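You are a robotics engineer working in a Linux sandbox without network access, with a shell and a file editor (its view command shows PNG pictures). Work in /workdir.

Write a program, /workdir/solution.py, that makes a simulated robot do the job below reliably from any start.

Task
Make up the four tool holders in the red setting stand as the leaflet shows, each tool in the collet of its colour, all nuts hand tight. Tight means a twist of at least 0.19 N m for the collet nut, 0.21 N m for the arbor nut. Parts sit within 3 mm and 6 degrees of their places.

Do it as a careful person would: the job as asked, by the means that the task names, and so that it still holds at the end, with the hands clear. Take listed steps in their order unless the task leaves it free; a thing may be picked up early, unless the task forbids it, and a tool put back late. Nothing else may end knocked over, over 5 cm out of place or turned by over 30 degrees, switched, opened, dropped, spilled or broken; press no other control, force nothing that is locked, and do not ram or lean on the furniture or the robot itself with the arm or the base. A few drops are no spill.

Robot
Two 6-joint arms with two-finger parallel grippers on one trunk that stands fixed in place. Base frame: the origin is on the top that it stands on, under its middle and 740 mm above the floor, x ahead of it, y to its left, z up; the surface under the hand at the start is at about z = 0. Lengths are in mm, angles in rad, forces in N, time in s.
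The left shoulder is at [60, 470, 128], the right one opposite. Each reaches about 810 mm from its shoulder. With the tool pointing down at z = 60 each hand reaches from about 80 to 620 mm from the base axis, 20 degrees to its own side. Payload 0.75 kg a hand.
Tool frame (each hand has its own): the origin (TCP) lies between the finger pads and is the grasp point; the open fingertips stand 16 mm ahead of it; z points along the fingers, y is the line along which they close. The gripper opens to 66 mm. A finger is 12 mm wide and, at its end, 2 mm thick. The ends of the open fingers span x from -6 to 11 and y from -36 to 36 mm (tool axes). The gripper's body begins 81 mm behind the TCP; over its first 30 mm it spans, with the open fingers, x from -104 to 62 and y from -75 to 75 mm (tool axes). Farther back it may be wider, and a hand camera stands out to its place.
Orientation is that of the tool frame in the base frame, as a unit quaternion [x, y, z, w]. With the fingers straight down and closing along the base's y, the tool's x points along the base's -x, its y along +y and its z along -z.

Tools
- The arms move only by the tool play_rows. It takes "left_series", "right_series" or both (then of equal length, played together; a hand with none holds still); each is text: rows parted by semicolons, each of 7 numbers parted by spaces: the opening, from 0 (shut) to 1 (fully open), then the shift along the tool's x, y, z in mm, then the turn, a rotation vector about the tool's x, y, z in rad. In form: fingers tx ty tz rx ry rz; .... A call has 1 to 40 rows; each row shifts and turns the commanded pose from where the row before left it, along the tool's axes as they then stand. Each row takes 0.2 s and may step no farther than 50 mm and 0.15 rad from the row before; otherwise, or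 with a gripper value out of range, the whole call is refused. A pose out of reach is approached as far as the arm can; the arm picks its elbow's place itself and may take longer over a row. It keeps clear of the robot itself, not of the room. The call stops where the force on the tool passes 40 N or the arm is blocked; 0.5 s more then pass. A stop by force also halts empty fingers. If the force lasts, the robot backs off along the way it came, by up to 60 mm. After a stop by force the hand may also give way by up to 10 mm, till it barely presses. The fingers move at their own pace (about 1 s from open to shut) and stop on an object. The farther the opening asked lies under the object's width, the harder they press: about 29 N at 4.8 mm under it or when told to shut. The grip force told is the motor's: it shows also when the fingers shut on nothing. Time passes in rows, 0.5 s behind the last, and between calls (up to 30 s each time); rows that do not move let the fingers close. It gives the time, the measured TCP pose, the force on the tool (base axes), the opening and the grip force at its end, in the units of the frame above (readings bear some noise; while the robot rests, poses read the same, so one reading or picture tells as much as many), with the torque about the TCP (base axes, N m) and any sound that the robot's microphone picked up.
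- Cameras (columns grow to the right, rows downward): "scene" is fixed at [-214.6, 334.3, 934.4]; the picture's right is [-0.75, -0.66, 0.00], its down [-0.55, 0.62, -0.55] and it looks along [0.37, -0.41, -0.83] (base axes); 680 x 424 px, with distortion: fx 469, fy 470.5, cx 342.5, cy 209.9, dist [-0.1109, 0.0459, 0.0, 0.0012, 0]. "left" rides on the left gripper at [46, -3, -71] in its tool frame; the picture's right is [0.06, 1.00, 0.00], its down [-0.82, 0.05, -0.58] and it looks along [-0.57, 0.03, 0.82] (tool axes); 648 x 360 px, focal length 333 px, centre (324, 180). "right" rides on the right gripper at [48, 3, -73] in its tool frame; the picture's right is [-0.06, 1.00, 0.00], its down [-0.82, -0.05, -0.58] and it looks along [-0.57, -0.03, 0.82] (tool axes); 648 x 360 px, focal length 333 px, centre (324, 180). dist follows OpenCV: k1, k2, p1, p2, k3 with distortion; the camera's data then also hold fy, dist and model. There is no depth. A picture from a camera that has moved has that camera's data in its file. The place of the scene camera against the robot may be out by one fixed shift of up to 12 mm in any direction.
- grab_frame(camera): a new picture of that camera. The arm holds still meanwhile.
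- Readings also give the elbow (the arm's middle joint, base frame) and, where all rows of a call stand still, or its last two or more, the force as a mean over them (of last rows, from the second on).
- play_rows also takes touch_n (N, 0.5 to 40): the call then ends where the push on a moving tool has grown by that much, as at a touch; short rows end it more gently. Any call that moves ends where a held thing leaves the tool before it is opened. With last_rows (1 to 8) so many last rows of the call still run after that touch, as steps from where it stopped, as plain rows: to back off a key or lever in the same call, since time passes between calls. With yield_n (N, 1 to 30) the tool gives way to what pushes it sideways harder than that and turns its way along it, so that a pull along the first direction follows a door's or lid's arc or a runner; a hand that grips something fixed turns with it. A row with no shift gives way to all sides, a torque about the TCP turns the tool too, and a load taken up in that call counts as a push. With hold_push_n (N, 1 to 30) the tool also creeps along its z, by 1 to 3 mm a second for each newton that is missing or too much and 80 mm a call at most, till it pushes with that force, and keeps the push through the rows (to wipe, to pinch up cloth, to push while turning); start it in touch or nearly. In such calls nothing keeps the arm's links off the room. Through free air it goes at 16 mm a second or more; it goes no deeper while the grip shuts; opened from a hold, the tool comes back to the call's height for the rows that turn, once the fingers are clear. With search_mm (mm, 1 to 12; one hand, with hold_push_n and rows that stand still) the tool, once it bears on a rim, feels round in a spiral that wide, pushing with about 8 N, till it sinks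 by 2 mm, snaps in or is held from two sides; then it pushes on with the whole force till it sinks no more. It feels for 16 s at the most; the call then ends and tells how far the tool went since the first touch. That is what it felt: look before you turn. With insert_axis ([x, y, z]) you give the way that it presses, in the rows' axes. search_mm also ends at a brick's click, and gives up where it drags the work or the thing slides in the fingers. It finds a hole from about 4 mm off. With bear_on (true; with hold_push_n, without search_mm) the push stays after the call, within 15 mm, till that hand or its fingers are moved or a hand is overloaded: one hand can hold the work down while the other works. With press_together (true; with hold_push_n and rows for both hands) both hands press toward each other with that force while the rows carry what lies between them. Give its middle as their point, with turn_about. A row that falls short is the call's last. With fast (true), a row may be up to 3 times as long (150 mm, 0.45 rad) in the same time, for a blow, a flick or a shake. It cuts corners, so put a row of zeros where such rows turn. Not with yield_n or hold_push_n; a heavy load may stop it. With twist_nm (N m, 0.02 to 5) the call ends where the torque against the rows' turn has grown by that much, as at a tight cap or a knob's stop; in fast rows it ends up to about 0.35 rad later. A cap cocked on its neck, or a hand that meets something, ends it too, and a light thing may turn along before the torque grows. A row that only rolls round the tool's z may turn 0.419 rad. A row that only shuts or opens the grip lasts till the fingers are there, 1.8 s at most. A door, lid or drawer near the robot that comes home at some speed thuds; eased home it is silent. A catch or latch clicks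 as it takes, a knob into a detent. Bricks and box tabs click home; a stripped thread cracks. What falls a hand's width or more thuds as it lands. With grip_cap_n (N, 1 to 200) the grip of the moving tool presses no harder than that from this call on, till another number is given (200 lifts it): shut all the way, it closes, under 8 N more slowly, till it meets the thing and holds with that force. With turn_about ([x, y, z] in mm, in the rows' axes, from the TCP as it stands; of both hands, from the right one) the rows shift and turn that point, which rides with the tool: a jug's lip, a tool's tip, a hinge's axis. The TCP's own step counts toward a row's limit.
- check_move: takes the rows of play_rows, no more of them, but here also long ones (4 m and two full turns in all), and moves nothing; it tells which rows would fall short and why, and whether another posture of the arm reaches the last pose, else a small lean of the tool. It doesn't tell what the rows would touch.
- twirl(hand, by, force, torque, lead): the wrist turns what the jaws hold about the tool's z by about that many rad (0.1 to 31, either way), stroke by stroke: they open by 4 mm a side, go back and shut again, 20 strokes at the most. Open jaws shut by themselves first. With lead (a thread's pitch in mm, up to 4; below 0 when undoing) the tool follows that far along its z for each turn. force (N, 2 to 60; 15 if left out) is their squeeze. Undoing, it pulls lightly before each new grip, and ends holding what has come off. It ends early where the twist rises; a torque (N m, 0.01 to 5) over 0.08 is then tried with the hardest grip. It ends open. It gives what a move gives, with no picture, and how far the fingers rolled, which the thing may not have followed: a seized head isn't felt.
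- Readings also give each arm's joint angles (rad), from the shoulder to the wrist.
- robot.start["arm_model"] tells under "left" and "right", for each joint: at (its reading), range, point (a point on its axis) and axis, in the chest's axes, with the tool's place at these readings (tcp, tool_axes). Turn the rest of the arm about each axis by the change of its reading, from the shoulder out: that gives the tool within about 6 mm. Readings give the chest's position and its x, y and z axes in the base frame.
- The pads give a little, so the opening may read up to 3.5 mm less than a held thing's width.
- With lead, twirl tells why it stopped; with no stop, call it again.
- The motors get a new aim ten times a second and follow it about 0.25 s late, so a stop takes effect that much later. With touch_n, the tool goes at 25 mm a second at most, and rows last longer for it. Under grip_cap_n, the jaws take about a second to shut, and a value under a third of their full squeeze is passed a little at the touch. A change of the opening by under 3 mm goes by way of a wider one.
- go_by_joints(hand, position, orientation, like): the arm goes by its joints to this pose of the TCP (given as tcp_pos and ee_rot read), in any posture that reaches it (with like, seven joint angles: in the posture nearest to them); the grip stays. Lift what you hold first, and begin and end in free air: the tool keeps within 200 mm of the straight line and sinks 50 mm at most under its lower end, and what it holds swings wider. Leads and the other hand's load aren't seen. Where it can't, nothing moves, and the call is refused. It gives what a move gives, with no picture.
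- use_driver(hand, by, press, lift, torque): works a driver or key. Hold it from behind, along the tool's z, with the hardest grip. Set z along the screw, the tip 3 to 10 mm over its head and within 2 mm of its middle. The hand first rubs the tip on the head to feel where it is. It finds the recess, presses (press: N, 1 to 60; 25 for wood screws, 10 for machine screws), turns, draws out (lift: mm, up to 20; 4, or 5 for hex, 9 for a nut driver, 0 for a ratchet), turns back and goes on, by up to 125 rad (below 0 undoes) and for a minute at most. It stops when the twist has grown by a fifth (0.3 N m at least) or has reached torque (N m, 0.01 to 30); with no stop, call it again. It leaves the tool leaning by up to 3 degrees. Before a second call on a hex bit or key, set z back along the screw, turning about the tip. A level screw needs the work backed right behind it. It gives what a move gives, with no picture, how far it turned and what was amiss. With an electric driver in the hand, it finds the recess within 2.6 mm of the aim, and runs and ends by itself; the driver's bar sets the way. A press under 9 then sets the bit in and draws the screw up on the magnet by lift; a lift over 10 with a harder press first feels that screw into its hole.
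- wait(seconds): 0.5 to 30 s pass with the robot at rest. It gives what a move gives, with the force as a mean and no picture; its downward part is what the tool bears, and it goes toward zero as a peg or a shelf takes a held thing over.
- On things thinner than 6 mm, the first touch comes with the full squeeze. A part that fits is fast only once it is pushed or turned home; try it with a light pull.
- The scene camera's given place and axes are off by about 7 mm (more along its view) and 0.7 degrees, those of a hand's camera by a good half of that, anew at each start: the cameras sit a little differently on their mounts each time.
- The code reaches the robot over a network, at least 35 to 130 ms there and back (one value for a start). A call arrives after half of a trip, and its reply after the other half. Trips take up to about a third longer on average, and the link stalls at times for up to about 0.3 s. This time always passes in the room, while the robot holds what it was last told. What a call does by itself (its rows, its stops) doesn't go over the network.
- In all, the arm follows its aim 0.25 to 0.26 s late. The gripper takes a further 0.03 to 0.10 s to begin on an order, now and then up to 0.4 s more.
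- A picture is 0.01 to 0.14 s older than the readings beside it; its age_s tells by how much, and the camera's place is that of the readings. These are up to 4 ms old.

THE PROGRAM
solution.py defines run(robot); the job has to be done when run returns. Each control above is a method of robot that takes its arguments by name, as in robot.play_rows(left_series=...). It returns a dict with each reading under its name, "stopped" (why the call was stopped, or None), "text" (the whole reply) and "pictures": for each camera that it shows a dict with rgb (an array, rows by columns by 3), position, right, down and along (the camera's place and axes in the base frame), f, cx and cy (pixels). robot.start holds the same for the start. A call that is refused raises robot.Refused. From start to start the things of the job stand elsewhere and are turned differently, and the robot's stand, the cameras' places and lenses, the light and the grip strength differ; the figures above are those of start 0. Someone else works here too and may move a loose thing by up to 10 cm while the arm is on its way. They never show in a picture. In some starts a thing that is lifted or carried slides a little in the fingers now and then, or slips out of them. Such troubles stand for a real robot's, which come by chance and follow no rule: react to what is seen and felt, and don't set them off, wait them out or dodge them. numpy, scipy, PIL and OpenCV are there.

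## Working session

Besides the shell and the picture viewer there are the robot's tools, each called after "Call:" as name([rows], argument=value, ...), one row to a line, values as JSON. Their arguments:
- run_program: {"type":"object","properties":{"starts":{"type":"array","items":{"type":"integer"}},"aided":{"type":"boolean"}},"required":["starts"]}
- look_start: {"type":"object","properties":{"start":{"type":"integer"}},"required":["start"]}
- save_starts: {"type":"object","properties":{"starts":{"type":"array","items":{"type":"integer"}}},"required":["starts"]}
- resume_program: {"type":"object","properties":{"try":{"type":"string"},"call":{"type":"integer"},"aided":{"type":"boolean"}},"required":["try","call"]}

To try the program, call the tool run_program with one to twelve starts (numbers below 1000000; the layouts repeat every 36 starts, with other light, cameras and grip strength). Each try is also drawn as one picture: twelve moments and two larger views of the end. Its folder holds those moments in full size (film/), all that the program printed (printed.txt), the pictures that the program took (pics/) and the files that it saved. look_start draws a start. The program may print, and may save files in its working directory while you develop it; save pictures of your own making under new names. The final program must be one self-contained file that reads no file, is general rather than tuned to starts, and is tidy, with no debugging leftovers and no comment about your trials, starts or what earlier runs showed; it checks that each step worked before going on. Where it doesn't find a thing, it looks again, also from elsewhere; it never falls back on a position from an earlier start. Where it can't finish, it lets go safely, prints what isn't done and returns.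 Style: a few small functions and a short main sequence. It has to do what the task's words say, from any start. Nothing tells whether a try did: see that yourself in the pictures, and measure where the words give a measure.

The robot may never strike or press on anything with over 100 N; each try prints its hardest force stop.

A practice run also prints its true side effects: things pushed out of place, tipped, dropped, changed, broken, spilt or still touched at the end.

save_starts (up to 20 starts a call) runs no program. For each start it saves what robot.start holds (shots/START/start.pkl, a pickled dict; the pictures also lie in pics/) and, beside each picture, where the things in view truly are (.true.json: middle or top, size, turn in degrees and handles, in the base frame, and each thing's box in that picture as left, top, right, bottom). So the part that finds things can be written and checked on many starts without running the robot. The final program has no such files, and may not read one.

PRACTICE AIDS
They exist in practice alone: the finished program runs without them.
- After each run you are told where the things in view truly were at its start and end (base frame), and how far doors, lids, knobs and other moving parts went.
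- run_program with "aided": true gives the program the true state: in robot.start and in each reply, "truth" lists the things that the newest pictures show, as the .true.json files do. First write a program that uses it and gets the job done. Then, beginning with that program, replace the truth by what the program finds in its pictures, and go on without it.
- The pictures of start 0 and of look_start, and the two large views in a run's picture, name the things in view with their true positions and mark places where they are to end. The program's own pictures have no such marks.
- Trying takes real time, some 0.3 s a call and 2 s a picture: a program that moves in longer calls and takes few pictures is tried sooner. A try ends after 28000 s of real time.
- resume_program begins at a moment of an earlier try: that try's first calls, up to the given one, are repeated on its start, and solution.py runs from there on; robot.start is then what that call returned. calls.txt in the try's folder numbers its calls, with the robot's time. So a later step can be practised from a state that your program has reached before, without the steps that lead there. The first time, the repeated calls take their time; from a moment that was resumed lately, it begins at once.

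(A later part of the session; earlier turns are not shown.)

```bash
cd /workdir && cat src/a_*.py src/b_*.py src/c_*.py
```

```text
"""Makes up the four tool holders in the red setting stand.

Both arms first calibrate their joints and hand cameras on the stand and survey the table. Each part is then
looked at from close by, carried to its place in the leaflet's order and checked there.
Lengths are in mm, angles in rad. A pose is a 4 x 4 matrix; a part's z runs along its axis, upward when fitted.
"""
import cv2
import numpy as np
from scipy.optimize import least_squares
from scipy.spatial.transform import Rotation

X, Y, Z = 0, 1, 2
UP = np.array([0.0, 0.0, 1.0])


class Trouble(Exception):
    """A step did not work."""


# ---------------------------------------------------------------- poses

def spin(axis, angle):
    """Pose(s) turned about one axis."""
    i, j = (axis + 1) % 3, (axis + 2) % 3
    pose = np.zeros(np.shape(angle) + (4, 4))
    pose[..., axis, axis] = pose[..., 3, 3] = 1
    pose[..., i, i] = pose[..., j, j] = np.cos(angle)
    pose[..., j, i] = np.sin(angle)
    pose[..., i, j] = -np.sin(angle)
    return pose


def shift(vector):
    pose = np.tile(np.eye(4), np.shape(vector)[:-1] + (1, 1))
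    pose[..., :3, 3] = vector
    return pose


def inverse(pose):
    return np.linalg.inv(pose)


def place(pose):
    return pose[..., :3, 3]


def carried(pose, points):
    """Points of a frame, given in the frame's parent."""
    return points @ np.swapaxes(pose[..., :3, :3], -1, -2) + pose[..., None, :3, 3]


def to_twist(pose):
    """A pose as rotation vector and shift."""
    return np.concatenate([Rotation.from_matrix(pose[..., :3, :3]).as_rotvec(), place(pose)], -1)


def from_twist(twist):
    pose = shift(twist[..., 3:])
    pose[..., :3, :3] = Rotation.from_rotvec(twist[..., :3]).as_matrix()
    return pose


def length(vector):
    return np.linalg.norm(vector, axis=-1)


def unit(vector):
    return vector / (length(vector)[..., None] + 1e-12)


def pointing(point, axis):
    """Pose(s) at a point with z along an axis."""
    axis = np.asarray(axis, float)
    lean = np.arctan2(length(axis[..., :2]), axis[..., 2])
    return shift(point) @ spin(Z, np.arctan2(axis[..., 1], axis[..., 0])) @ spin(Y, lean)


def grid(*axes):
    """All combinations of the given values, one per row."""
    return np.stack(np.meshgrid(*axes, indexing="ij"), -1).reshape(-1, len(axes)).astype(float)


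def span(low, high, step):
    return np.linspace(low, high, int(np.ceil(abs(high - low) / step)) + 1)


def circle(count):
    return np.arange(count) * 2 * np.pi / count


def spread(rows, count):
    """So many of the rows, as far from each other as can be by their first three columns."""
    chosen, distance = [0], length(rows[:, :3] - rows[0, :3])
    while len(chosen) < count:
        chosen.append(distance.argmax())
        distance = np.minimum(distance, length(rows[:, :3] - rows[chosen[-1], :3]))
    return rows[chosen]


# ---------------------------------------------------------------- shapes

# Look of each material: hue and its tolerance (degrees), range of saturation, range of brightness (table = 1).
MATERIALS = {
    "any": (0, 999, -1, 9, -1, 99),
    "steel": (0, 999, -1, 9, -1, 99),
    "dark": (0, 999, -1, 9, -1, 0.55),
    "white": (0, 999, -1, 0.2, 0.6, 99),
    "red": (4, 14, 0.45, 9, 0.15, 99),
    "wood": (32, 10, 0.22, 0.6, 0.5, 99),
    "yellow": (51, 14, 0.45, 9, 0.45, 99),
    "brass": (40, 15, 0.5, 9, 0.2, 99),
    "green": (115, 45, 0.28, 9, 0.15, 99),
    "teal": (180, 14, 0.25, 9, 0.15, 99),
    "blue": (224, 18, 0.3, 9, 0.15, 99),
}
NAMES = list(MATERIALS)
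LOOKS = np.array(list(MATERIALS.values()), np.float32)


class Solid:
    """A turned part. Its outline lists (radius, height, material from there on): outward, up and back in."""

    def __init__(self, *outline):
        self.start = np.array([corner[:2] for corner in outline], float)
        step = np.roll(self.start, -1, 0) - self.start
        self.size = length(step)
        self.way = unit(step)
        self.normal = self.way[:, ::-1] * [1, -1]
        self.offset = (self.normal * self.start).sum(1)
        self.material = np.array([NAMES.index(corner[2]) for corner in outline])
        self.radius, self.top = self.start.max(0)
        self.bottom = self.start[:, 1].min()
        self.middle = (self.top + self.bottom) / 2
        self.bound = np.hypot(self.radius, self.top - self.middle)
        self.skin = self.surface(2.0)

    def surface(self, step):
        """Points spread over the surface."""
        rings = np.vstack([a + span(0, size, step)[:, None] * way for a, way, size in zip(self.start, self.way, self.size)])
        points = [(r * np.cos(a), r * np.sin(a), h) for r, h in rings for a in circle(int(2 * np.pi * r / step) + 1)]
        return np.array(points)

    def holds(self, points):
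        """Whether points lie well inside the material."""
        inside = cv2.erode(cv2.fillPoly(np.zeros((200, 64), np.uint8), [np.round(self.start + [0, 80]).astype(np.int32)], 1), np.ones((5, 5)))
        return inside[np.clip(points[:, Z] + 80.5, 0, 199).astype(int), np.minimum(length(points[:, :2]) + 0.5, 63).astype(int)] > 0

    def cast(self, eye, rays):
        """Distance to the surface along unit rays (infinite for a miss) and the stretch of the outline that is hit."""
        out, up = self.normal.T
        a, b, c = (rays[:, :2] ** 2).sum(1)[:, None], rays[:, :2] @ eye[:2, None], eye[:2] @ eye[:2]
        u, v = self.offset - up * eye[2], up * rays[:, 2:]
        root = out ** 2 * (b * b - a * c) + 2 * b * u * v + a * u * u + c * v * v
        reach = -(out ** 2 * b + u * v + out * np.sqrt(np.abs(root))) / (out ** 2 * a - v * v + 1e-15)
        r = np.sqrt(np.abs(a * reach ** 2 + 2 * b * reach + c)) - self.start[:, 0]
        h = eye[2] + reach * rays[:, 2:] - self.start[:, 1]
        along = r * self.way[:, 0] + h * self.way[:, 1]
        hit = (root >= -1e-9) & (reach > 0) & (np.abs(r * out + h * up) < 0.01) & (along >= 0) & (along <= self.size)
        reach = np.where(hit, reach, np.inf)
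        return reach.min(1), reach.argmin(1)

    def edges(self, eye, step):
        """Points on rims and contours as seen from the eye, their tangents and the two stretches that meet there."""
        points, tangents, stretches = [], [], []
        for i, ((r, h), (out, up), way) in enumerate(zip(self.start, self.normal, self.way)):
            if r > 0:
                a = circle(int(np.clip(2 * np.pi * r / step, 12, 64)))
                points.append(np.c_[r * np.cos(a), r * np.sin(a), h + 0 * a])
                tangents.append(np.c_[-np.sin(a), np.cos(a), 0 * a])
                stretches.append(np.tile([i, (i - 1) % len(self.start)], (len(a), 1)))
            cosine = (self.offset[i] - up * eye[2]) / (out * length(eye[:2]) + 1e-9)
            if out > 0.3 and abs(cosine) < 1:
                count = int(np.clip(self.size[i] / step, 1, 16))
                line = self.start[i] + (np.arange(count)[:, None] + 0.5) / count * self.size[i] * way
                for a in np.arctan2(eye[1], eye[0]) + np.array([-1, 1]) * np.arccos(cosine):
                    points.append(line[:, [0, 0, 1]] * [np.cos(a), np.sin(a), 1])
                    tangents.append(np.tile(way[[0, 0, 1]] * [np.cos(a), np.sin(a), 1], (count, 1)))
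                    stretches.append(np.full((count, 2), i))
        return np.vstack(points), np.vstack(tangents), np.vstack(stretches)


def ring(inner, outer, height, wall, face):
    """A ring; its radii are given at the bottom and at the top."""
    return Solid((inner[0], 0, face), (outer[0], 0, wall), (outer[1], height, face), (inner[1], height, wall))


def holder(*nose):
    """A steep-taper holder; its origin lies on the face of the flange that rests on the pot."""
    return Solid((0, -70, "steel"), (4, -70, "steel"), (5.5, -67, "steel"), (5.5, -63, "steel"), (3.5, -61, "steel"),
                 (3.5, -53, "steel"), (8, -53, "steel"), (16.1, 0, "dark"), (22.75, 0, "dark"), (22.75, 19.9, "dark"),
                 *[(r, h, "steel") for r, h in nose])


def collet(bore, colour):
    return Solid((bore, 0, "steel"), (9.3, 0, "steel"), (12.3, 21, colour), (12.5, 21, colour), (12.5, 30.8, colour),
                 (9.8, 30.8, colour), (9.5, 33.8, colour), (bore + 1.1, 33.8, colour), (bore, 32.5, colour), (bore, 21, "steel"))


def cutter(radius, height, colour, flutes="steel"):
    return Solid((0, 0, "steel"), (radius, 0, "steel"), (radius, 44, colour), (radius, 50.3, "steel"),
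                 (radius, 52, flutes), (radius, height, "steel"), (0, height, "steel"))


POT = Solid((8, 13, "red"), (26.66, 13, "red"), (26.66, 83.4, "red"), (26.06, 84, "red"), (17.08, 84, "red"))
POT_PITCH = 85.0
CHUCK = holder((16, 19.9), (16, 43.5), (15.55, 55.5), (13.55, 55.5), (9.7, 34.2), (0, 34.2))
ARBOR = holder((17.9, 19.9), (17.9, 34.2), (8, 34.2), (8, 71.6), (5.8, 71.6), (5.8, 83.3), (0, 83.3))
COLLET_NUT = Solid((16, 0, "dark"), (21.25, 0, "dark"), (21.25, 16, "dark"), (19.6, 17.7, "dark"), (19.15, 21.6, "dark"),
                   (11, 21.6, "dark"), (11, 16.3, "dark"), (16, 16.3, "dark"))
BRUSH = Solid((9.05, 0, "steel"), (15.5, 0, "teal"), (27.3, 0.5, "any"), (27.4, 12.5, "teal"), (15.5, 14.2, "steel"), (9.1, 14.2, "steel"))
RACK_POT = Solid((8, 10, "any"), (26.5, 10, "any"), (26.5, 80, "white"), (17.3, 80, "any"))
RACK_PITCH = 90.0
SOCKET = ring((6.8, 6.8), (20, 20), 16, "any", "any")


class Kind:
    """A kind of part. Its mark is the material that it is sought by; the mark's middle lies at some height of its axis."""

    def __init__(self, name, solid, count, mark, mark_height):
        self.name, self.solid, self.count, self.mark, self.mark_height = name, solid, count, mark, mark_height
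        self.edge_points, self.tangents, self.face_points, self.signs = map(np.float32, zip(*map(self.aspect, span(0.02, 3.12, 0.2))))

    def aspect(self, lean, count=40):
        """The part as seen at an angle to its axis: edge points, their tangents, and points on (+) and off (-) its mark."""
        eye = np.array([300 * np.sin(lean), 0, 300 * np.cos(lean) + self.mark_height])
        points, tangents, _ = self.solid.edges(eye, 3.0)
        seen = self.solid.cast(eye, unit(points - eye))[0] > length(points - eye) - 1.5
        edges = spread(np.c_[points, tangents][seen], count)
        faces = np.vstack([self.solid.skin, self.solid.skin * [1.3, 1.3, 1]])
        reach, stretch = self.solid.cast(eye, unit(faces - eye))
        seen = reach > length(faces - eye) - 1
        marked = np.isfinite(reach) & (self.solid.material[stretch] == NAMES.index(self.mark))
        on = faces[seen & marked] if np.any(seen & marked) else self.mark_height * UP[None]
        faces = np.vstack([spread(on, 12), spread(faces[seen & ~marked], 12)])
        return edges[:, :3] - self.mark_height * UP, edges[:, 3:], faces - self.mark_height * UP, np.repeat([1 / 12, -1 / 12], 12)


KINDS = {kind.name: kind for kind in [
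    Kind("brush", BRUSH, 1, "teal", 12),
    Kind("arbor nut", ring((7.2, 6.35), (15.2, 15.55), 13.8, "red", "red"), 1, "red", 10),
    Kind("yellow collet", collet(4.3, "yellow"), 1, "yellow", 28),
    Kind("blue collet", collet(5.3, "blue"), 1, "blue", 28),
    Kind("green collet", collet(6.3, "green"), 1, "green", 28),
    Kind("collet nut", COLLET_NUT, 3, "dark", 14),
    Kind("washer", ring((8.6, 8.3), (17.7, 17.9), 9, "steel", "white"), 1, "white", 8),
    Kind("spacer", ring((8.7, 9.1), (15.05, 14.6), 15.9, "brass", "steel"), 1, "brass", 10),
    Kind("reamer", cutter(5, 100, "blue"), 1, "blue", 47),
    Kind("end mill", cutter(6, 83, "green"), 1, "green", 47),
    Kind("drill", cutter(4, 95, "yellow", "brass"), 1, "yellow", 47),
    Kind("arbor", ARBOR, 1, "dark", 10),
    Kind("chuck", CHUCK, 3, "dark", 10),
]}
HOLDERS, NUTS = ("chuck", "arbor"), ("collet nut", "arbor nut")
COLLETS, CUTTERS = ("yellow collet", "blue collet", "green collet"), ("drill", "reamer", "end mill")

# Heights of the parts' origins over the table: when fitted, and when the fingers let go of them or begin to screw.
SEATED = {**dict.fromkeys(HOLDERS, 84), **dict.fromkeys(COLLETS + CUTTERS, 118),
          "collet nut": 131, "spacer": 118, "brush": 134, "washer": 148, "arbor nut": 157}
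LET_GO = {**SEATED, **dict.fromkeys(HOLDERS, 99), **dict.fromkeys(COLLETS, 125), "collet nut": 137, "arbor nut": 165}
KEY_HEIGHT = 7.0
WEIGHTS = {"chuck": 5.5, "arbor": 6.0, "collet nut": 1.2}


class Thing:
    """A solid at a pose."""

    def __init__(self, name, solid, pose):
        self.name, self.solid, self.pose = name, solid, pose
        self.fitted = self.tight = False

    @property
    def centre(self):
        return place(self.pose) + self.solid.middle * self.axis

    @property
    def axis(self):
        return self.pose[:3, Z]

    def at(self, pose):
        return Thing(self.name, self.solid, pose)

    def skin(self):
        return carried(self.pose, self.solid.skin)

    def top(self):
        return self.skin()[:, Z].max()

    def underside(self):
        return self.skin()[:, Z].min()

    @property
    def foot(self):
        """The point of the axis that enters first."""
        return place(self.pose) + self.solid.bottom * self.axis


def overlap(thing, others):
    """Whether a thing takes up room that another one has."""
    for other in others:
        if length(other.centre - thing.centre) < thing.solid.bound + other.solid.bound:
            between = inverse(other.pose) @ thing.pose
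            inside = other.solid.holds(carried(between, thing.solid.skin)), thing.solid.holds(carried(inverse(between), other.solid.skin))
            if max(map(np.mean, inside)) > 0.08 or other.solid is thing.solid and length(other.centre - thing.centre) < 15:
                return True
    return False


def first_hits(things, eye, rays):
    """For each ray: distance, number of the thing (-1 for none), stretch and material of the first surface."""
    reach = np.full(len(rays), np.inf)
    which, stretch, material = np.full(len(rays), -1), np.full(len(rays), -1), np.zeros(len(rays), int)
    for number, thing in enumerate(things):
        offset = thing.centre - eye
        near = np.flatnonzero(offset @ offset - np.maximum(rays @ offset, 0) ** 2 < thing.solid.bound ** 2)
        if len(near):
            turn = thing.pose[:3, :3]
            distance, hit = thing.solid.cast((eye - place(thing.pose)) @ turn, rays[near] @ turn)
            nearer = distance < reach[near]
            near, hit = near[nearer], hit[nearer]
            reach[near], which[near], stretch[near], material[near] = distance[nearer], number, hit, thing.solid.material[hit]
    return reach, which, stretch, material


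# ---------------------------------------------------------------- pictures

WIDTH, HEIGHT = 648, 360
# Outline of a finger as its camera sees it: tool x, y beyond half the opening, z.
FINGER_OUTLINE = np.array([[18.5, 27.8, -40], [8.2, 0.3, 16], [-1.5, -0.3, 16], [-21.2, 4.4, -50]])


# Plans of the table have rows along x and columns along y.
PLAN_CORNER, PLAN_SHAPE, PLAN_CELL = np.array([-120.0, -860.0]), (440, 820), 2.0


def plan_cells(points):
    index = np.clip(np.round((points[..., :2] - PLAN_CORNER) / PLAN_CELL), 0, np.array(PLAN_SHAPE) - 1).astype(int)
    return index[..., 0], index[..., 1]


def plan_points(marked, height):
    """The marked cells of a plan as points on a level."""
    cells = np.argwhere(marked)
    return np.c_[cells * PLAN_CELL + PLAN_CORNER, np.full(len(cells), height)]


def likeness(hsv, material):
    """How well colours fit materials (by number), from 0 to 1."""
    hue, tolerance, pale, rich, dim, bright = np.moveaxis(LOOKS[material], -1, 0)
    h, s, v = np.moveaxis(hsv, -1, 0)
    margin = np.minimum((tolerance - np.abs((h - hue + 180) % 360 - 180)) / 8, np.minimum(s - pale, rich - s) / 0.2)
    return np.clip(0.5 + np.minimum(margin, np.minimum(v - dim, bright - v) / 0.2), 0, 1)


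def sample(image, pixels):
    """Values of a picture between its pixels; these come as a table of rows and columns."""
    return cv2.remap(image, pixels.astype(np.float32), None, cv2.INTER_LINEAR, borderMode=cv2.BORDER_REPLICATE)


class View:
    """A hand camera's picture. Its pose follows the arm's calibration."""

    def __init__(self, arm, rgb, reading, gap):
        self.arm, self.rgb, self.reading, self.gap = arm, rgb, reading, gap
        self.update()

    def update(self):
        self.tool = self.arm.tool_at(self.reading + self.arm.offsets)
        self.pose = self.tool @ self.arm.mount
        self.eye = place(self.pose)
        self.free = self.arm.lens.between_fingers(self.arm.mount, self.gap)

    def project(self, points):
        return self.arm.lens.project((points - self.eye) @ self.pose[:3, :3])

    def rays(self, pixels):
        return self.arm.lens.rays(pixels) @ self.pose[:3, :3].T

    def on_level(self, pixels, height):
        rays = self.rays(pixels)
        return self.eye + rays * ((height - self.eye[Z]) / np.minimum(rays[..., 2:], -0.01))

    def shows(self, pixels):
        return lookup(self.free, pixels)

    def hsv(self, colours):
        return cv2.cvtColor((colours / self.arm.lens.grey).astype(np.float32), cv2.COLOR_RGB2HSV)

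    def mask(self, material):
        return likeness(self.hsv(self.rgb), NAMES.index(material))

    def plan(self, image, height):
        """A picture of this view, laid onto a level; zero where it is not seen or too far off."""
        lens = self.arm.lens
        level = np.array([[0, PLAN_CELL, PLAN_CORNER[X]], [PLAN_CELL, 0, PLAN_CORNER[Y]], [0, 0, height], [0, 0, 1]])
        onto = np.array([[lens.focal, 0, lens.centre[0]], [0, lens.focal, lens.centre[1]], [0, 0, 1]]) @ inverse(self.pose)[:3] @ level
        plan = cv2.warpPerspective(image.astype(np.float32), onto, PLAN_SHAPE[::-1], flags=cv2.INTER_LINEAR | cv2.WARP_INVERSE_MAP)
        rows, columns = np.ogrid[:PLAN_SHAPE[0], :PLAN_SHAPE[1]]
        below = (self.eye[:2] - PLAN_CORNER) / PLAN_CELL
        near = (rows - below[X]) ** 2 + (columns - below[Y]) ** 2 < (1.6 * (self.eye[Z] - height) / PLAN_CELL) ** 2
        return plan * (near & (onto[2, 0] * columns + onto[2, 1] * rows + onto[2, 2] > 0))


def lookup(mask, pixels):
    """A picture mask at pixels; those outside take the values of its border."""
    column, row = np.moveaxis(np.clip(np.round(pixels), 0, [WIDTH - 1, HEIGHT - 1]).astype(int), -1, 0)
    return mask[row, column]


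class Lens:
    def __init__(self, picture):
        self.focal = picture["f"]
        self.centre = np.array([picture["cx"], picture["cy"]]) - 0.5
        self.grey = np.full(3, 170.0)

    def project(self, points):
        depth = points[..., 2:]
        return np.where(depth > 5, points[..., :2] / np.maximum(depth, 5) * self.focal + self.centre, -1e4)

    def rays(self, pixels):
        flat = (pixels - self.centre) / self.focal
        return unit(np.concatenate([flat, np.ones_like(flat[..., :1])], -1))

    def finger_corners(self, mount, gap, side):
        return self.project(carried(inverse(mount), (FINGER_OUTLINE + [0, gap / 2, 0]) * [1, side, 1]))

    def between_fingers(self, mount, gap):
        """The part of the picture that the fingers leave free."""
        free = np.zeros((HEIGHT, WIDTH), np.uint8)
        free[3:-3, 3:-3] = 1
        for side in (-1, 1):
            outer, upper, lower, inner = self.finger_corners(mount, gap, side)
            wedge = np.array([upper + 900 * unit(outer - upper), upper, lower, lower + 900 * unit(inner - lower)], np.int32)
            cv2.fillPoly(free, [wedge], 0)
            cv2.polylines(free, [wedge], True, 0, 9)
        return free.astype(bool)

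    def balance(self, views):
        """Takes the table's grey as the measure of colour and brightness."""
        colours = np.vstack([view.rgb[::4, ::4][view.free[::4, ::4]] for view in views]).astype(float)
        plain = colours[(np.ptp(colours, axis=1) < 0.25 * colours.max(1)) & (colours.max(1) > 70)]
        self.grey = np.median(plain, axis=0)


def visible_edges(view, things, others):
    """Edge points of the things in a view, a step across each (a pixel, or more from close by) and the materials on either side."""
    points, tangents, stretches, owners = [], [], [], []
    for number, thing in enumerate(things):
        eye = carried(inverse(thing.pose), view.eye[None])[0]
        p, t, s = thing.solid.edges(eye, 4 * max(110, length(thing.centre - view.eye)) / view.arm.lens.focal)
        points.append(carried(thing.pose, p))
        tangents.append(t @ thing.pose[:3, :3].T)
        stretches.append(s)
        owners.append(np.full(len(p), number))
    points, tangents, stretches, owners = map(np.concatenate, (points, tangents, stretches, owners))
    pixels = view.project(points)
    across = unit(view.project(points + 0.1 * tangents) - pixels)[:, ::-1] * [1, -1]
    across *= np.maximum(1, 110 / length(points - view.eye))[:, None]
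    shown = view.shows(pixels)
    points, stretches, owners, pixels, across = (a[shown] for a in (points, stretches, owners, pixels, across))
    beside = pixels + np.array([-2.2, -0.3, 0.3, 2.2])[:, None, None] * across
    _, which, stretch, material = (a.reshape(4, -1) for a in first_hits(things + others, view.eye, view.rays(beside).reshape(-1, 3)))
    face = which * 100 + stretch
    borders = ((which[1:3] == owners) & (stretch[1:3, :, None] == stretches).any(2)).any(0) & (face[1] != face[2])
    outline = (which[1] != which[2]) | (material[1] != material[2])
    wide = (face[0] == face[1]) & (face[2] == face[3])
    keep = borders & (wide | outline & (material[0] == material[1]) & (material[2] == material[3]))
    return points[keep], across[keep], material[[0, 3]].T[keep]


def find_edges(view, pixels, across, materials, window):
    """Seeks the picture's edge across each expected one: how far off it lies (pixels) and how sure it is (0 to 1)."""
    steps = np.arange(-window - 2.5, window + 2.6, 0.5)
    line = pixels[:, None] + steps[:, None] * across[:, None]
    along = across[:, None, ::-1] * [1, -1]
    colours = sum(sample(view.rgb, line + k * along).astype(np.float32) for k in (-1, 0, 1)) / 3
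    slope = length(colours[:, 2:] - colours[:, :-2]) / view.arm.lens.grey.mean()
    before, peak, after = slope[:, 2:-4], slope[:, 3:-3], slope[:, 4:-2]
    hsv = view.hsv(colours)
    first, second = likeness(hsv, materials[:, :1]), likeness(hsv, materials[:, 1:])
    distinct = (materials > NAMES.index("steel")) & (materials[:, :1] != materials[:, 1:])
    sure = peak ** 2 / (peak ** 2 + 0.08 ** 2) * (peak >= before) * (peak >= after) * view.shows(line[:, 4:-4])
    sure *= first[:, :-8] * second[:, 8:] * (1 - 0.7 * distinct[:, :1] * first[:, 8:]) * (1 - 0.7 * distinct[:, 1:] * second[:, :-8])
    best = np.arange(len(pixels)), (sure * peak ** 0.3 * np.exp(-0.5 * (steps[4:-4] / window) ** 2)).argmax(1)
    fine = 0.25 * (after - before)[best] / np.maximum(2 * peak - before - after, 1e-6)[best]
    return steps[4:-4][best[1]] + np.clip(fine, -0.25, 0.25), sure[best]


def edge_equations(view, pose, points, across):
    """Pixel positions of points fixed to a pose, and how these move across their edges with the pose's twist."""
    seen = carried(inverse(view.pose) @ pose, points)
    pixels = view.arm.lens.project(seen)
    pull = np.c_[across, -(across * seen[:, :2]).sum(1) / seen[:, 2]] * view.arm.lens.focal / seen[:, 2:]
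    pull = pull @ view.pose[:3, :3].T @ pose[:3, :3]
    return pixels, np.c_[np.cross(points, pull), pull]


def fit_edges(views, things, others, pose, doubt, windows):
    """Moves things, as one body with the given pose, onto their edges in the views.

    The doubt is the covariance of the pose's twist. Returns the new pose, the information that the pictures give
    on it and the share of the expected edges that was found.
    """
    guess, prior = pose, np.linalg.inv(doubt)
    information, share = np.zeros((6, 6)), 0.0
    for window in windows:
        moved = [thing.at(pose @ inverse(guess) @ thing.pose) for thing in things]
        found = []
        for view in views:
            points, across, materials = visible_edges(view, moved, others)
            if len(points):
                pixels = view.project(points)
                off, sure = find_edges(view, pixels, across, materials, window)
                found.append((view, carried(inverse(pose), points), across / length(across)[:, None] ** 2, pixels + off[:, None] * across, sure))
        if sum(len(entry[1]) for entry in found) < 10:
            return guess, np.zeros((6, 6)), 0.0
        for step in range(4):
            misses, slopes = [], []
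            for view, points, across, goal, _ in found:
                pixels, slope = edge_equations(view, pose, points, across)
                misses.append(((goal - pixels) * across).sum(1))
                slopes.append(slope)
            miss, slope, sure = np.concatenate(misses), np.vstack(slopes), np.concatenate([entry[4] for entry in found])
            scale = max(0.5, window / (1 + 1.5 * step))
            weight = sure / (1 + (miss / scale) ** 2) ** 2 / (1 + scale) ** 2
            information = slope.T @ (slope * weight[:, None])
            pull = slope.T @ (weight * miss) - prior @ to_twist(inverse(guess) @ pose)
            pose = pose @ from_twist(np.linalg.solve(information + prior, pull))
        share = np.mean(sure * (np.abs(miss) < 1.2))
    return pose, information, share


def doubt_of(turn, move):
    """Covariance of a twist from the standard errors of its turn and its shift."""
    return np.diag(np.r_[np.broadcast_to(turn, 3), np.broadcast_to(move, 3)].astype(float) ** 2)
```

```bash
cd /workdir && cat src/d_*.py src/e_*.py
```

```text
# ---------------------------------------------------------------- arms

UPPER_ARM, FOREARM, HAND = np.array([59.55, 0, 300.0]), 300.0, 199.9
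ELBOW_SET = np.arctan2(UPPER_ARM[X], UPPER_ARM[Z])
# The joints stay in these ranges, clear of their stops, a straight elbow and a straight wrist.
JOINT_LOW = np.array([-2.2, -1.6, 0.42, -2.9, 0.2, -2.95])
JOINT_HIGH = np.array([2.2, 1.17, 2.9, 2.9, 2.14, 2.95])
FRICTION = np.array([0.005, 0.0085, 0.009, 0.003, 0.003, 0.005])   # how far each joint trails its command
STIFFNESS = np.array([43.0, 265.0, 227.0, 40.0, 37.0, 20.0])          # N m for each rad
OPEN = 66.0


def link_poses(joints):
    """Poses of the forearm and of the tool in the shoulder's frame."""
    q = np.moveaxis(joints, -1, 0)
    forearm = spin(Z, q[0]) @ spin(Y, q[1]) @ shift(UPPER_ARM) @ spin(Y, q[2])
    return forearm, forearm @ shift(FOREARM * UP) @ spin(Z, q[3]) @ spin(Y, q[4]) @ spin(Z, q[5]) @ shift(HAND * UP)


def joints_for(tool):
    """Joints for tool poses in the shoulder's frame; NaN where the wrist is out of reach."""
    wrist = place(tool) - HAND * tool[..., :3, Z]
    out, upper = length(wrist[..., :2]), length(UPPER_ARM)
    cosine = (length(wrist) ** 2 - upper ** 2 - FOREARM ** 2) / (2 * upper * FOREARM)
    bend = np.arccos(np.where((np.abs(cosine) < 1) & (out > 90), cosine, np.nan))
    waist = np.arctan2(wrist[..., Y], wrist[..., X])
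    lean = np.arctan2(out, wrist[..., Z]) - np.arctan2(FOREARM * np.sin(bend), upper + FOREARM * np.cos(bend))
    m = spin(Y, -lean - bend) @ spin(Z, -waist) @ tool
    return np.stack([waist, lean - ELBOW_SET, bend + ELBOW_SET, np.arctan2(m[..., 1, 2], m[..., 0, 2]),
                     np.arccos(np.clip(m[..., 2, 2], -1, 1)), np.arctan2(m[..., 2, 1], -m[..., 2, 0])], -1)


def sag(joints):
    """How far gravity pulls the joints beyond their commands."""
    q = np.moveaxis(joints, -1, 0)
    upper, fore = np.sin(q[1] + ELBOW_SET), np.sin(q[1] + q[2])
    pitch = np.cos(q[1] + q[2]) * np.cos(q[3]) * np.sin(q[4]) + fore * np.cos(q[4])
    return np.stack([0 * fore, 0.010 * upper + 0.009 * fore + 0.003 * pitch, 0.012 * fore + 0.004 * pitch,
                     0 * fore, 0.006 * pitch, 0 * fore], -1)


def sag_by_load(joints, middle):
    """How far each newton of a load at a point of the tool's frame pulls the joints."""
    nudged = joints[..., None, :] + 0.001 * np.eye(7, 6)
    height = carried(link_poses(nudged)[1], middle[None])[..., 0, Z]
    return (height[..., 6:] - height[..., :6]) / STIFFNESS


def straight(start, end, step=12.0):
    """Poses from one to another along a line, the first left out."""
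    twist = to_twist(inverse(start) @ end)
    count = int(max(length(twist[3:]) / step, length(twist[:3]) / 0.148)) + 1
    return start @ from_twist(np.linspace(0, 1, count + 1)[1:, None] * twist)


class Arm:
    """One arm with its gripper and camera. Poses and joints are the true ones, as far as the calibration knows them."""

    def __init__(self, robot, side):
        self.robot, self.side = robot, side
        self.sign = 1 if side == "left" else -1
        self.built_shoulder = np.add(robot.start["arm_model"][side]["point"][1], robot.start["chest position"])
        self.read(robot.start)
        picture = robot.start["pictures"][side]
        camera = shift(picture["position"])
        camera[:3, :3] = Rotation.from_matrix(np.transpose([picture["right"], picture["down"], picture["along"]])).as_matrix()
        self.built_mount = inverse(self.told) @ camera
        self.lens = Lens(picture)
        self.set_errors(np.zeros(15))
        self.opening = OPEN
        self.held, self.in_hand, self.grip = None, None, None
        self.mishaps = np.zeros((0, 6))
        self.forget_command()

    def set_errors(self, errors):
        """Takes the joints' offsets (6), the twist of the camera on its mount (6) and the shoulder's shift (3)."""
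        self.errors, self.offsets = errors, errors[:6]
        self.mount = self.built_mount @ from_twist(errors[6:12])
        self.base = shift(self.built_shoulder + errors[12:])

    def read(self, reply):
        self.angles = reply[self.side + "_joint angles"]
        self.reading = np.delete(self.angles, 2) * [-self.sign, 1, 1, -self.sign, 1, -self.sign]
        self.told = shift(reply[self.side + "_tcp_pos"])
        self.told[:3, :3] = Rotation.from_quat(reply[self.side + "_ee_rot"]).as_matrix()
        self.gap = reply[self.side + "_finger_gap"]
        return reply

    def sag(self, joints):
        if self.held is None:
            return sag(joints)
        return sag(joints) + WEIGHTS.get(self.held.name, 0.5) * sag_by_load(joints, self.held.at(self.in_hand).centre)

    def take(self, thing, in_hand):
        """Notes what the hand holds from now on, if anything."""
        before = self.sag(self.reading)
        self.held, self.in_hand = thing, in_hand
        self.bias = self.bias + before - self.sag(self.reading)

    def forget_command(self):
        """Assumes the command that would hold the arm where it is."""
        self.bias = -self.sag(self.reading)
        self.command, self.command_known = self.reading + self.bias, False

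    def renew_command(self):
        """Makes the assumed command the robot's own again. This needs free air around the hand."""
        goal = self.told @ inverse(link_poses(self.reading)[1]) @ link_poses(self.command)[1]
        dbg("renew from", place(self.tool))
        try:
            self.read(self.robot.go_by_joints(hand=self.side, position=place(goal).tolist(), like=list(self.angles),
                                              orientation=Rotation.from_matrix(goal[:3, :3]).as_quat().tolist()))
            self.command_known = True
        except self.robot.Refused:
            dbg("renew refused")
            pass
        dbg("renew to", place(self.tool))

    @property
    def load(self):
        """The held part, where it is now."""
        return self.held.at(self.tool @ self.in_hand)

    @property
    def joints(self):
        return self.reading + self.offsets

    @property
    def tool(self):
        return self.tool_at(self.joints)

    def tool_at(self, joints):
        return self.base @ link_poses(joints)[1]

    def solve(self, tool, margin=0.0):
        """Joints for tool poses; NaN where they cannot be reached with a margin."""
        joints = joints_for(inverse(self.base) @ tool)
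        reading = joints - self.offsets
        return np.where(((reading > JOINT_LOW + margin) & (reading < JOINT_HIGH - margin)).all(-1)[..., None], joints, np.nan)

    def row(self, step=np.zeros(6)):
        return " ".join(f"{value:.5f}" for value in (self.opening / OPEN, *step[3:], *step[:3]))

    def rows(self, poses):
        return [self.row(step) for step in to_twist(inverse(poses[:-1]) @ poses[1:])]

    def commanded_poses(self, commands):
        """Poses that lead through commanded joints in steps that are small enough for a row."""
        poses = [link_poses(self.command)[1]]
        for pose in link_poses(commands)[1]:
            poses.extend(straight(poses[-1], pose, 49.0))
        return np.array(poses)

    def allowed(self, poses):
        """Whether the robot finds the way through commanded poses in reach and clear of its own body."""
        rows = self.rows(poses[np.unique(np.linspace(0, len(poses) - 1, 41).astype(int))])
        try:
            return "every row is in reach" in self.robot.check_move(**{self.side + "_series": ";".join(rows)})["text"]
        except self.robot.Refused:
            return False

    def play(self, rows, **options):
        for first in range(0, len(rows), 40):
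            reply = self.read(self.robot.play_rows(**{self.side + "_series": ";".join(rows[first:first + 40])}, **options))
            if reply["stopped"]:
                break
        if reply["stopped"] or options:
            self.forget_command()
        return reply

    def commands_for(self, path):
        """Commands that take the arm through joints, leading each joint by its friction."""
        path = np.vstack([self.joints, path]) - self.offsets
        lead, leads = np.clip((self.command - self.reading - self.bias) / FRICTION, -1, 1), []
        for step in np.diff(path, axis=0):
            lead = np.where(np.abs(step) > 0.001, np.sign(step), lead)
            leads.append(lead * FRICTION)
        return path[1:] + self.bias + self.sag(self.reading) - self.sag(path[1:]) + leads, lead

    def follow(self, path, free=True):
        """Moves through joints and tells whether it got there. In free air the joints' pull is learned anew."""
        start, (commands, lead) = self.reading, self.commands_for(path)
        poses = self.commanded_poses(commands)
        if not self.allowed(poses) or self.play(self.rows(poses))["stopped"]:
            self.mishaps = np.vstack([self.mishaps, path[-1]])
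            return False
        self.command = commands[-1]
        self.bias = self.bias + self.sag(start) - self.sag(self.reading)
        lag = self.command - self.reading
        if free:
            moved = ((self.reading - start) * lead > 0.002) | (np.abs(self.reading - start) > 0.03)
            self.bias = np.clip(np.where(moved, (self.bias + lag - lead * FRICTION) / 2, self.bias), lag - FRICTION, lag + FRICTION)
        return np.abs(lag).max() < 0.25

    def shunned(self, joints):
        """A cost for postures near those at which something went wrong."""
        return 8 * np.exp(-(length(joints[:, None] - self.mishaps) / 0.3) ** 2).sum(1)

    def look(self):
        picture = self.robot.grab_frame(camera=self.side)["pictures"][self.side]
        return View(self, np.ascontiguousarray(picture["rgb"]), self.reading, self.gap)

    def set_opening(self, opening):
        self.opening = float(np.clip(opening, 0, OPEN))
        self.play([self.row()])


# ---------------------------------------------------------------- free space and travel

def box(low, high, step=15):
    """Points on the faces of a box."""
    points = grid(*[span(a, b, step) for a, b in zip(low, high)])
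    return points[((points == low) | (points == high)).any(1)]


HAND_POINTS = np.vstack([box((-24, -75, -100), (24, 75, -80), 17),      # rail
                         box((36, -18, -92), (62, 18, -68), 18),        # camera
                         box((-118, -27, -134), (-45, 27, -98), 19),    # bracket
                         [(45 * np.cos(a), 45 * np.sin(a), z) for a in circle(8) for z in (-140, -180, -220)]])
FINGER_POINTS = np.array([(x, y, z) for z in (16, 8, 0, -10, -22, -35, -48, -60, -72) for wide in [min(1, (16 - z) / 64)]
                          for x in span(-3 - 23 * wide, 9 + 17 * wide, 14) for y in span(0, 3 + 22 * wide, 14)])


def finger_points(opening):
    finger = FINGER_POINTS + [0, opening / 2, 0]
    return np.vstack([finger, finger * [1, -1, 1]])


FOREARM_POINTS = np.array([(40 * np.cos(a), 40 * np.sin(a), z) for a in circle(6) for z in span(100, 300, 50)])


class Heights:
    """How high the table and all that stands on it rise, widened by several margins. None is kept from a given floor."""
    CELL, CORNER, SHAPE = 2.5, np.array([-300.0, -1000.0]), (500, 800)
    MARGINS = np.array([0, 2.5, 5, 10, 15, 25])

    def __init__(self, points, floor=-np.inf):
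        top = np.zeros(self.SHAPE, np.float32)
        np.maximum.at(top, self.cells(points), points[:, Z].astype(np.float32))
        top = cv2.morphologyEx(top, cv2.MORPH_CLOSE, np.ones((3, 3), np.uint8))
        ground = np.minimum(top, floor)
        top[top <= floor] = -99
        layers = [top]
        for more in np.diff(self.MARGINS):
            size = 2 * int(more / self.CELL) + 1
            layers.append(cv2.dilate(layers[-1], cv2.getStructuringElement(cv2.MORPH_ELLIPSE, (size, size))) + np.float32(more))
        self.layers = np.maximum(np.dstack(layers), ground[..., None])

    def cells(self, points):
        index = np.clip(np.round((points[..., :2] - self.CORNER) / self.CELL), 0, np.array(self.SHAPE) - 1).astype(int)
        return index[..., 0], index[..., 1]

    def top(self, points):
        return self.layers[(*self.cells(points), 0)]

    def clearance(self, points):
        """The widest margin that each set of points keeps; below zero where it touches."""
        kept = (points[..., 2:] > self.layers[self.cells(points)]).all(-2).sum(-1)
        return np.r_[-2.5, self.MARGINS][kept]

    def hides(self, eye, points):
        """Whether something stands between the eye and each point."""
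        line = points[..., None, :] + np.linspace(0.04, 0.8, 20)[:, None] * (eye - points)[..., None, :]
        return (line[..., Z] < self.top(line)).any(-1)


def disc(x, y, radius, height):
    points = grid(span(-radius, radius, 4), span(-radius, radius, 4), [height])
    return points[length(points[:, :2]) <= radius] + [x, y, 0]


def body_points(arm, joints):
    forearm, tool = link_poses(joints)
    return np.concatenate([carried(arm.base @ tool, HAND_POINTS), carried(arm.base @ forearm, FOREARM_POINTS)], 1)


def arm_clearance(arm, heights, joints, opening, load=np.zeros((0, 3))):
    """Clearance of the forearm, the hand and the points of a load (in the tool's frame) at each of the joints."""
    ahead = np.vstack([finger_points(opening), load])
    return np.concatenate([np.minimum(heights.clearance(body_points(arm, part)), heights.clearance(carried(arm.tool_at(part), ahead)))
                           for part in np.array_split(joints, len(joints) // 200 + 1)])


def joint_line(corners, step=0.04):
    return np.vstack([corners[:1]] + [np.linspace(a, b, int(np.abs(b - a).max() / step) + 2)[1:] for a, b in zip(corners, corners[1:])])


def paced(path, pace):
    """The joints of a path that lie a row apart; a pace of 1 is the full speed."""
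    poses = link_poses(path)[1]
    steps = to_twist(inverse(poses[:-1]) @ poses[1:])
    effort = np.r_[0, np.cumsum(np.maximum(length(steps[:, :3]) / 0.13, length(steps[:, 3:]) / 43) + 1e-9)]
    marks = np.linspace(0, effort[-1], int(effort[-1] / pace) + 2)[1:]
    return np.transpose([np.interp(marks, effort, column) for column in path.T])


def raised(arm, joints, rise):
    """The same wrist, drawn up and in."""
    tool = arm.tool_at(joints)
    inward = unit((place(arm.base) - place(tool)) * [1, 1, 0])
    options = arm.solve(shift(rise * UP + np.arange(0, 200, 15)[:, None] * inward) @ tool)
    options = options[~np.isnan(options[:, 0])]
    return options[0] if len(options) else joints


def ways(arm, goal):
    """Yields ways to the joints as lists of corners: first the direct ones, then some roundabout ones."""
    start, rng = arm.joints, np.random.default_rng(len(arm.mishaps))
    yield [start, goal]
    for rise in (40, 90, 160):
        first, last = raised(arm, start, rise), raised(arm, goal, rise)
        yield [start, first, last, goal]
        yield [start, first, raised(arm, (first + last) / 2, rise), last, goal]
        yield [start, first, *[np.r_[joints[0], -0.5, 1.5, joints[3:]] for joints in (first, last)], last, goal]
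    for _ in range(40):
        first, last = (raised(arm, joints, rng.uniform(20, 160)) for joints in (start, goal))
        middle = first + rng.uniform() * (last - first) + rng.normal([0, -0.3, -0.2, 0, 0, 0], [0.3, 0.3, 0.3, 0.4, 0.4, 0.4])
        yield [start, first, np.clip(middle, JOINT_LOW + 0.1, JOINT_HIGH - 0.1), last, goal]


def routes(arm, heights, goal):
    """Yields paths to the joints that keep clear of everything: those with room to spare, then the tight ones."""
    load = np.zeros((0, 3)) if arm.held is None else carried(arm.in_hand, arm.held.solid.skin[::15])
    tight = []
    for corners in ways(arm, goal):
        path = joint_line(np.array(corners))
        kept = arm_clearance(arm, heights, path, max(arm.gap, arm.opening), load)
        tool = place(arm.tool_at(path))
        away = length(tool - tool[0]), length(tool - tool[-1])
        wanted = np.minimum(25, np.minimum(kept[0] + away[0] / 5, kept[-1] + away[1] / 5))
        shortfall = np.maximum(wanted - 5 - kept, 0).sum()
        if shortfall == 0:
            yield path
        elif not np.any((kept < 0) & (wanted > 15)):
            tight.append((shortfall + 30 * np.sum(kept < 0) + len(path) / 5, path))
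    yield from (path for _, path in sorted(tight, key=lambda entry: entry[0])[:5])


def travel(arm, heights, goal, pace=1.0):
    if not arm.command_known:
        arm.renew_command()
    arm.bias = -arm.sag(arm.reading)
    for path in routes(arm, heights, goal):
        path = paced(path, pace)
        if arm.allowed(arm.commanded_poses(arm.commands_for(path)[0])):
            if arm.follow(path):
                return
            raise Trouble("the %s arm was stopped on its way" % arm.side)
    arm.mishaps = np.vstack([arm.mishaps, goal])
    raise Trouble("there is no free way for the %s arm" % arm.side)


def glide(arm, goal, step=15.0, free=True):
    """Moves the tool along a line."""
    path = arm.solve(straight(arm.tool, goal, step))
    if np.isnan(path).any() or np.abs(np.diff(np.vstack([arm.joints, path]), axis=0)).max() > 0.8:
        arm.mishaps = np.vstack([arm.mishaps, arm.joints])
        raise Trouble("the %s arm cannot reach" % arm.side)
    if not arm.follow(path, free):
        raise Trouble("the %s hand was stopped" % arm.side)


def settle(arm, goal, tolerance=1.0, point=np.zeros(3), step=15.0):
    """Brings the tool to a pose in free air, correcting till a point of its frame is in place."""
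    for _ in range(5):
        glide(arm, goal, step)
        miss = length(carried(arm.tool, point[None]) - carried(goal, point[None]))[0]
        if miss < tolerance:
            break
    return miss
```

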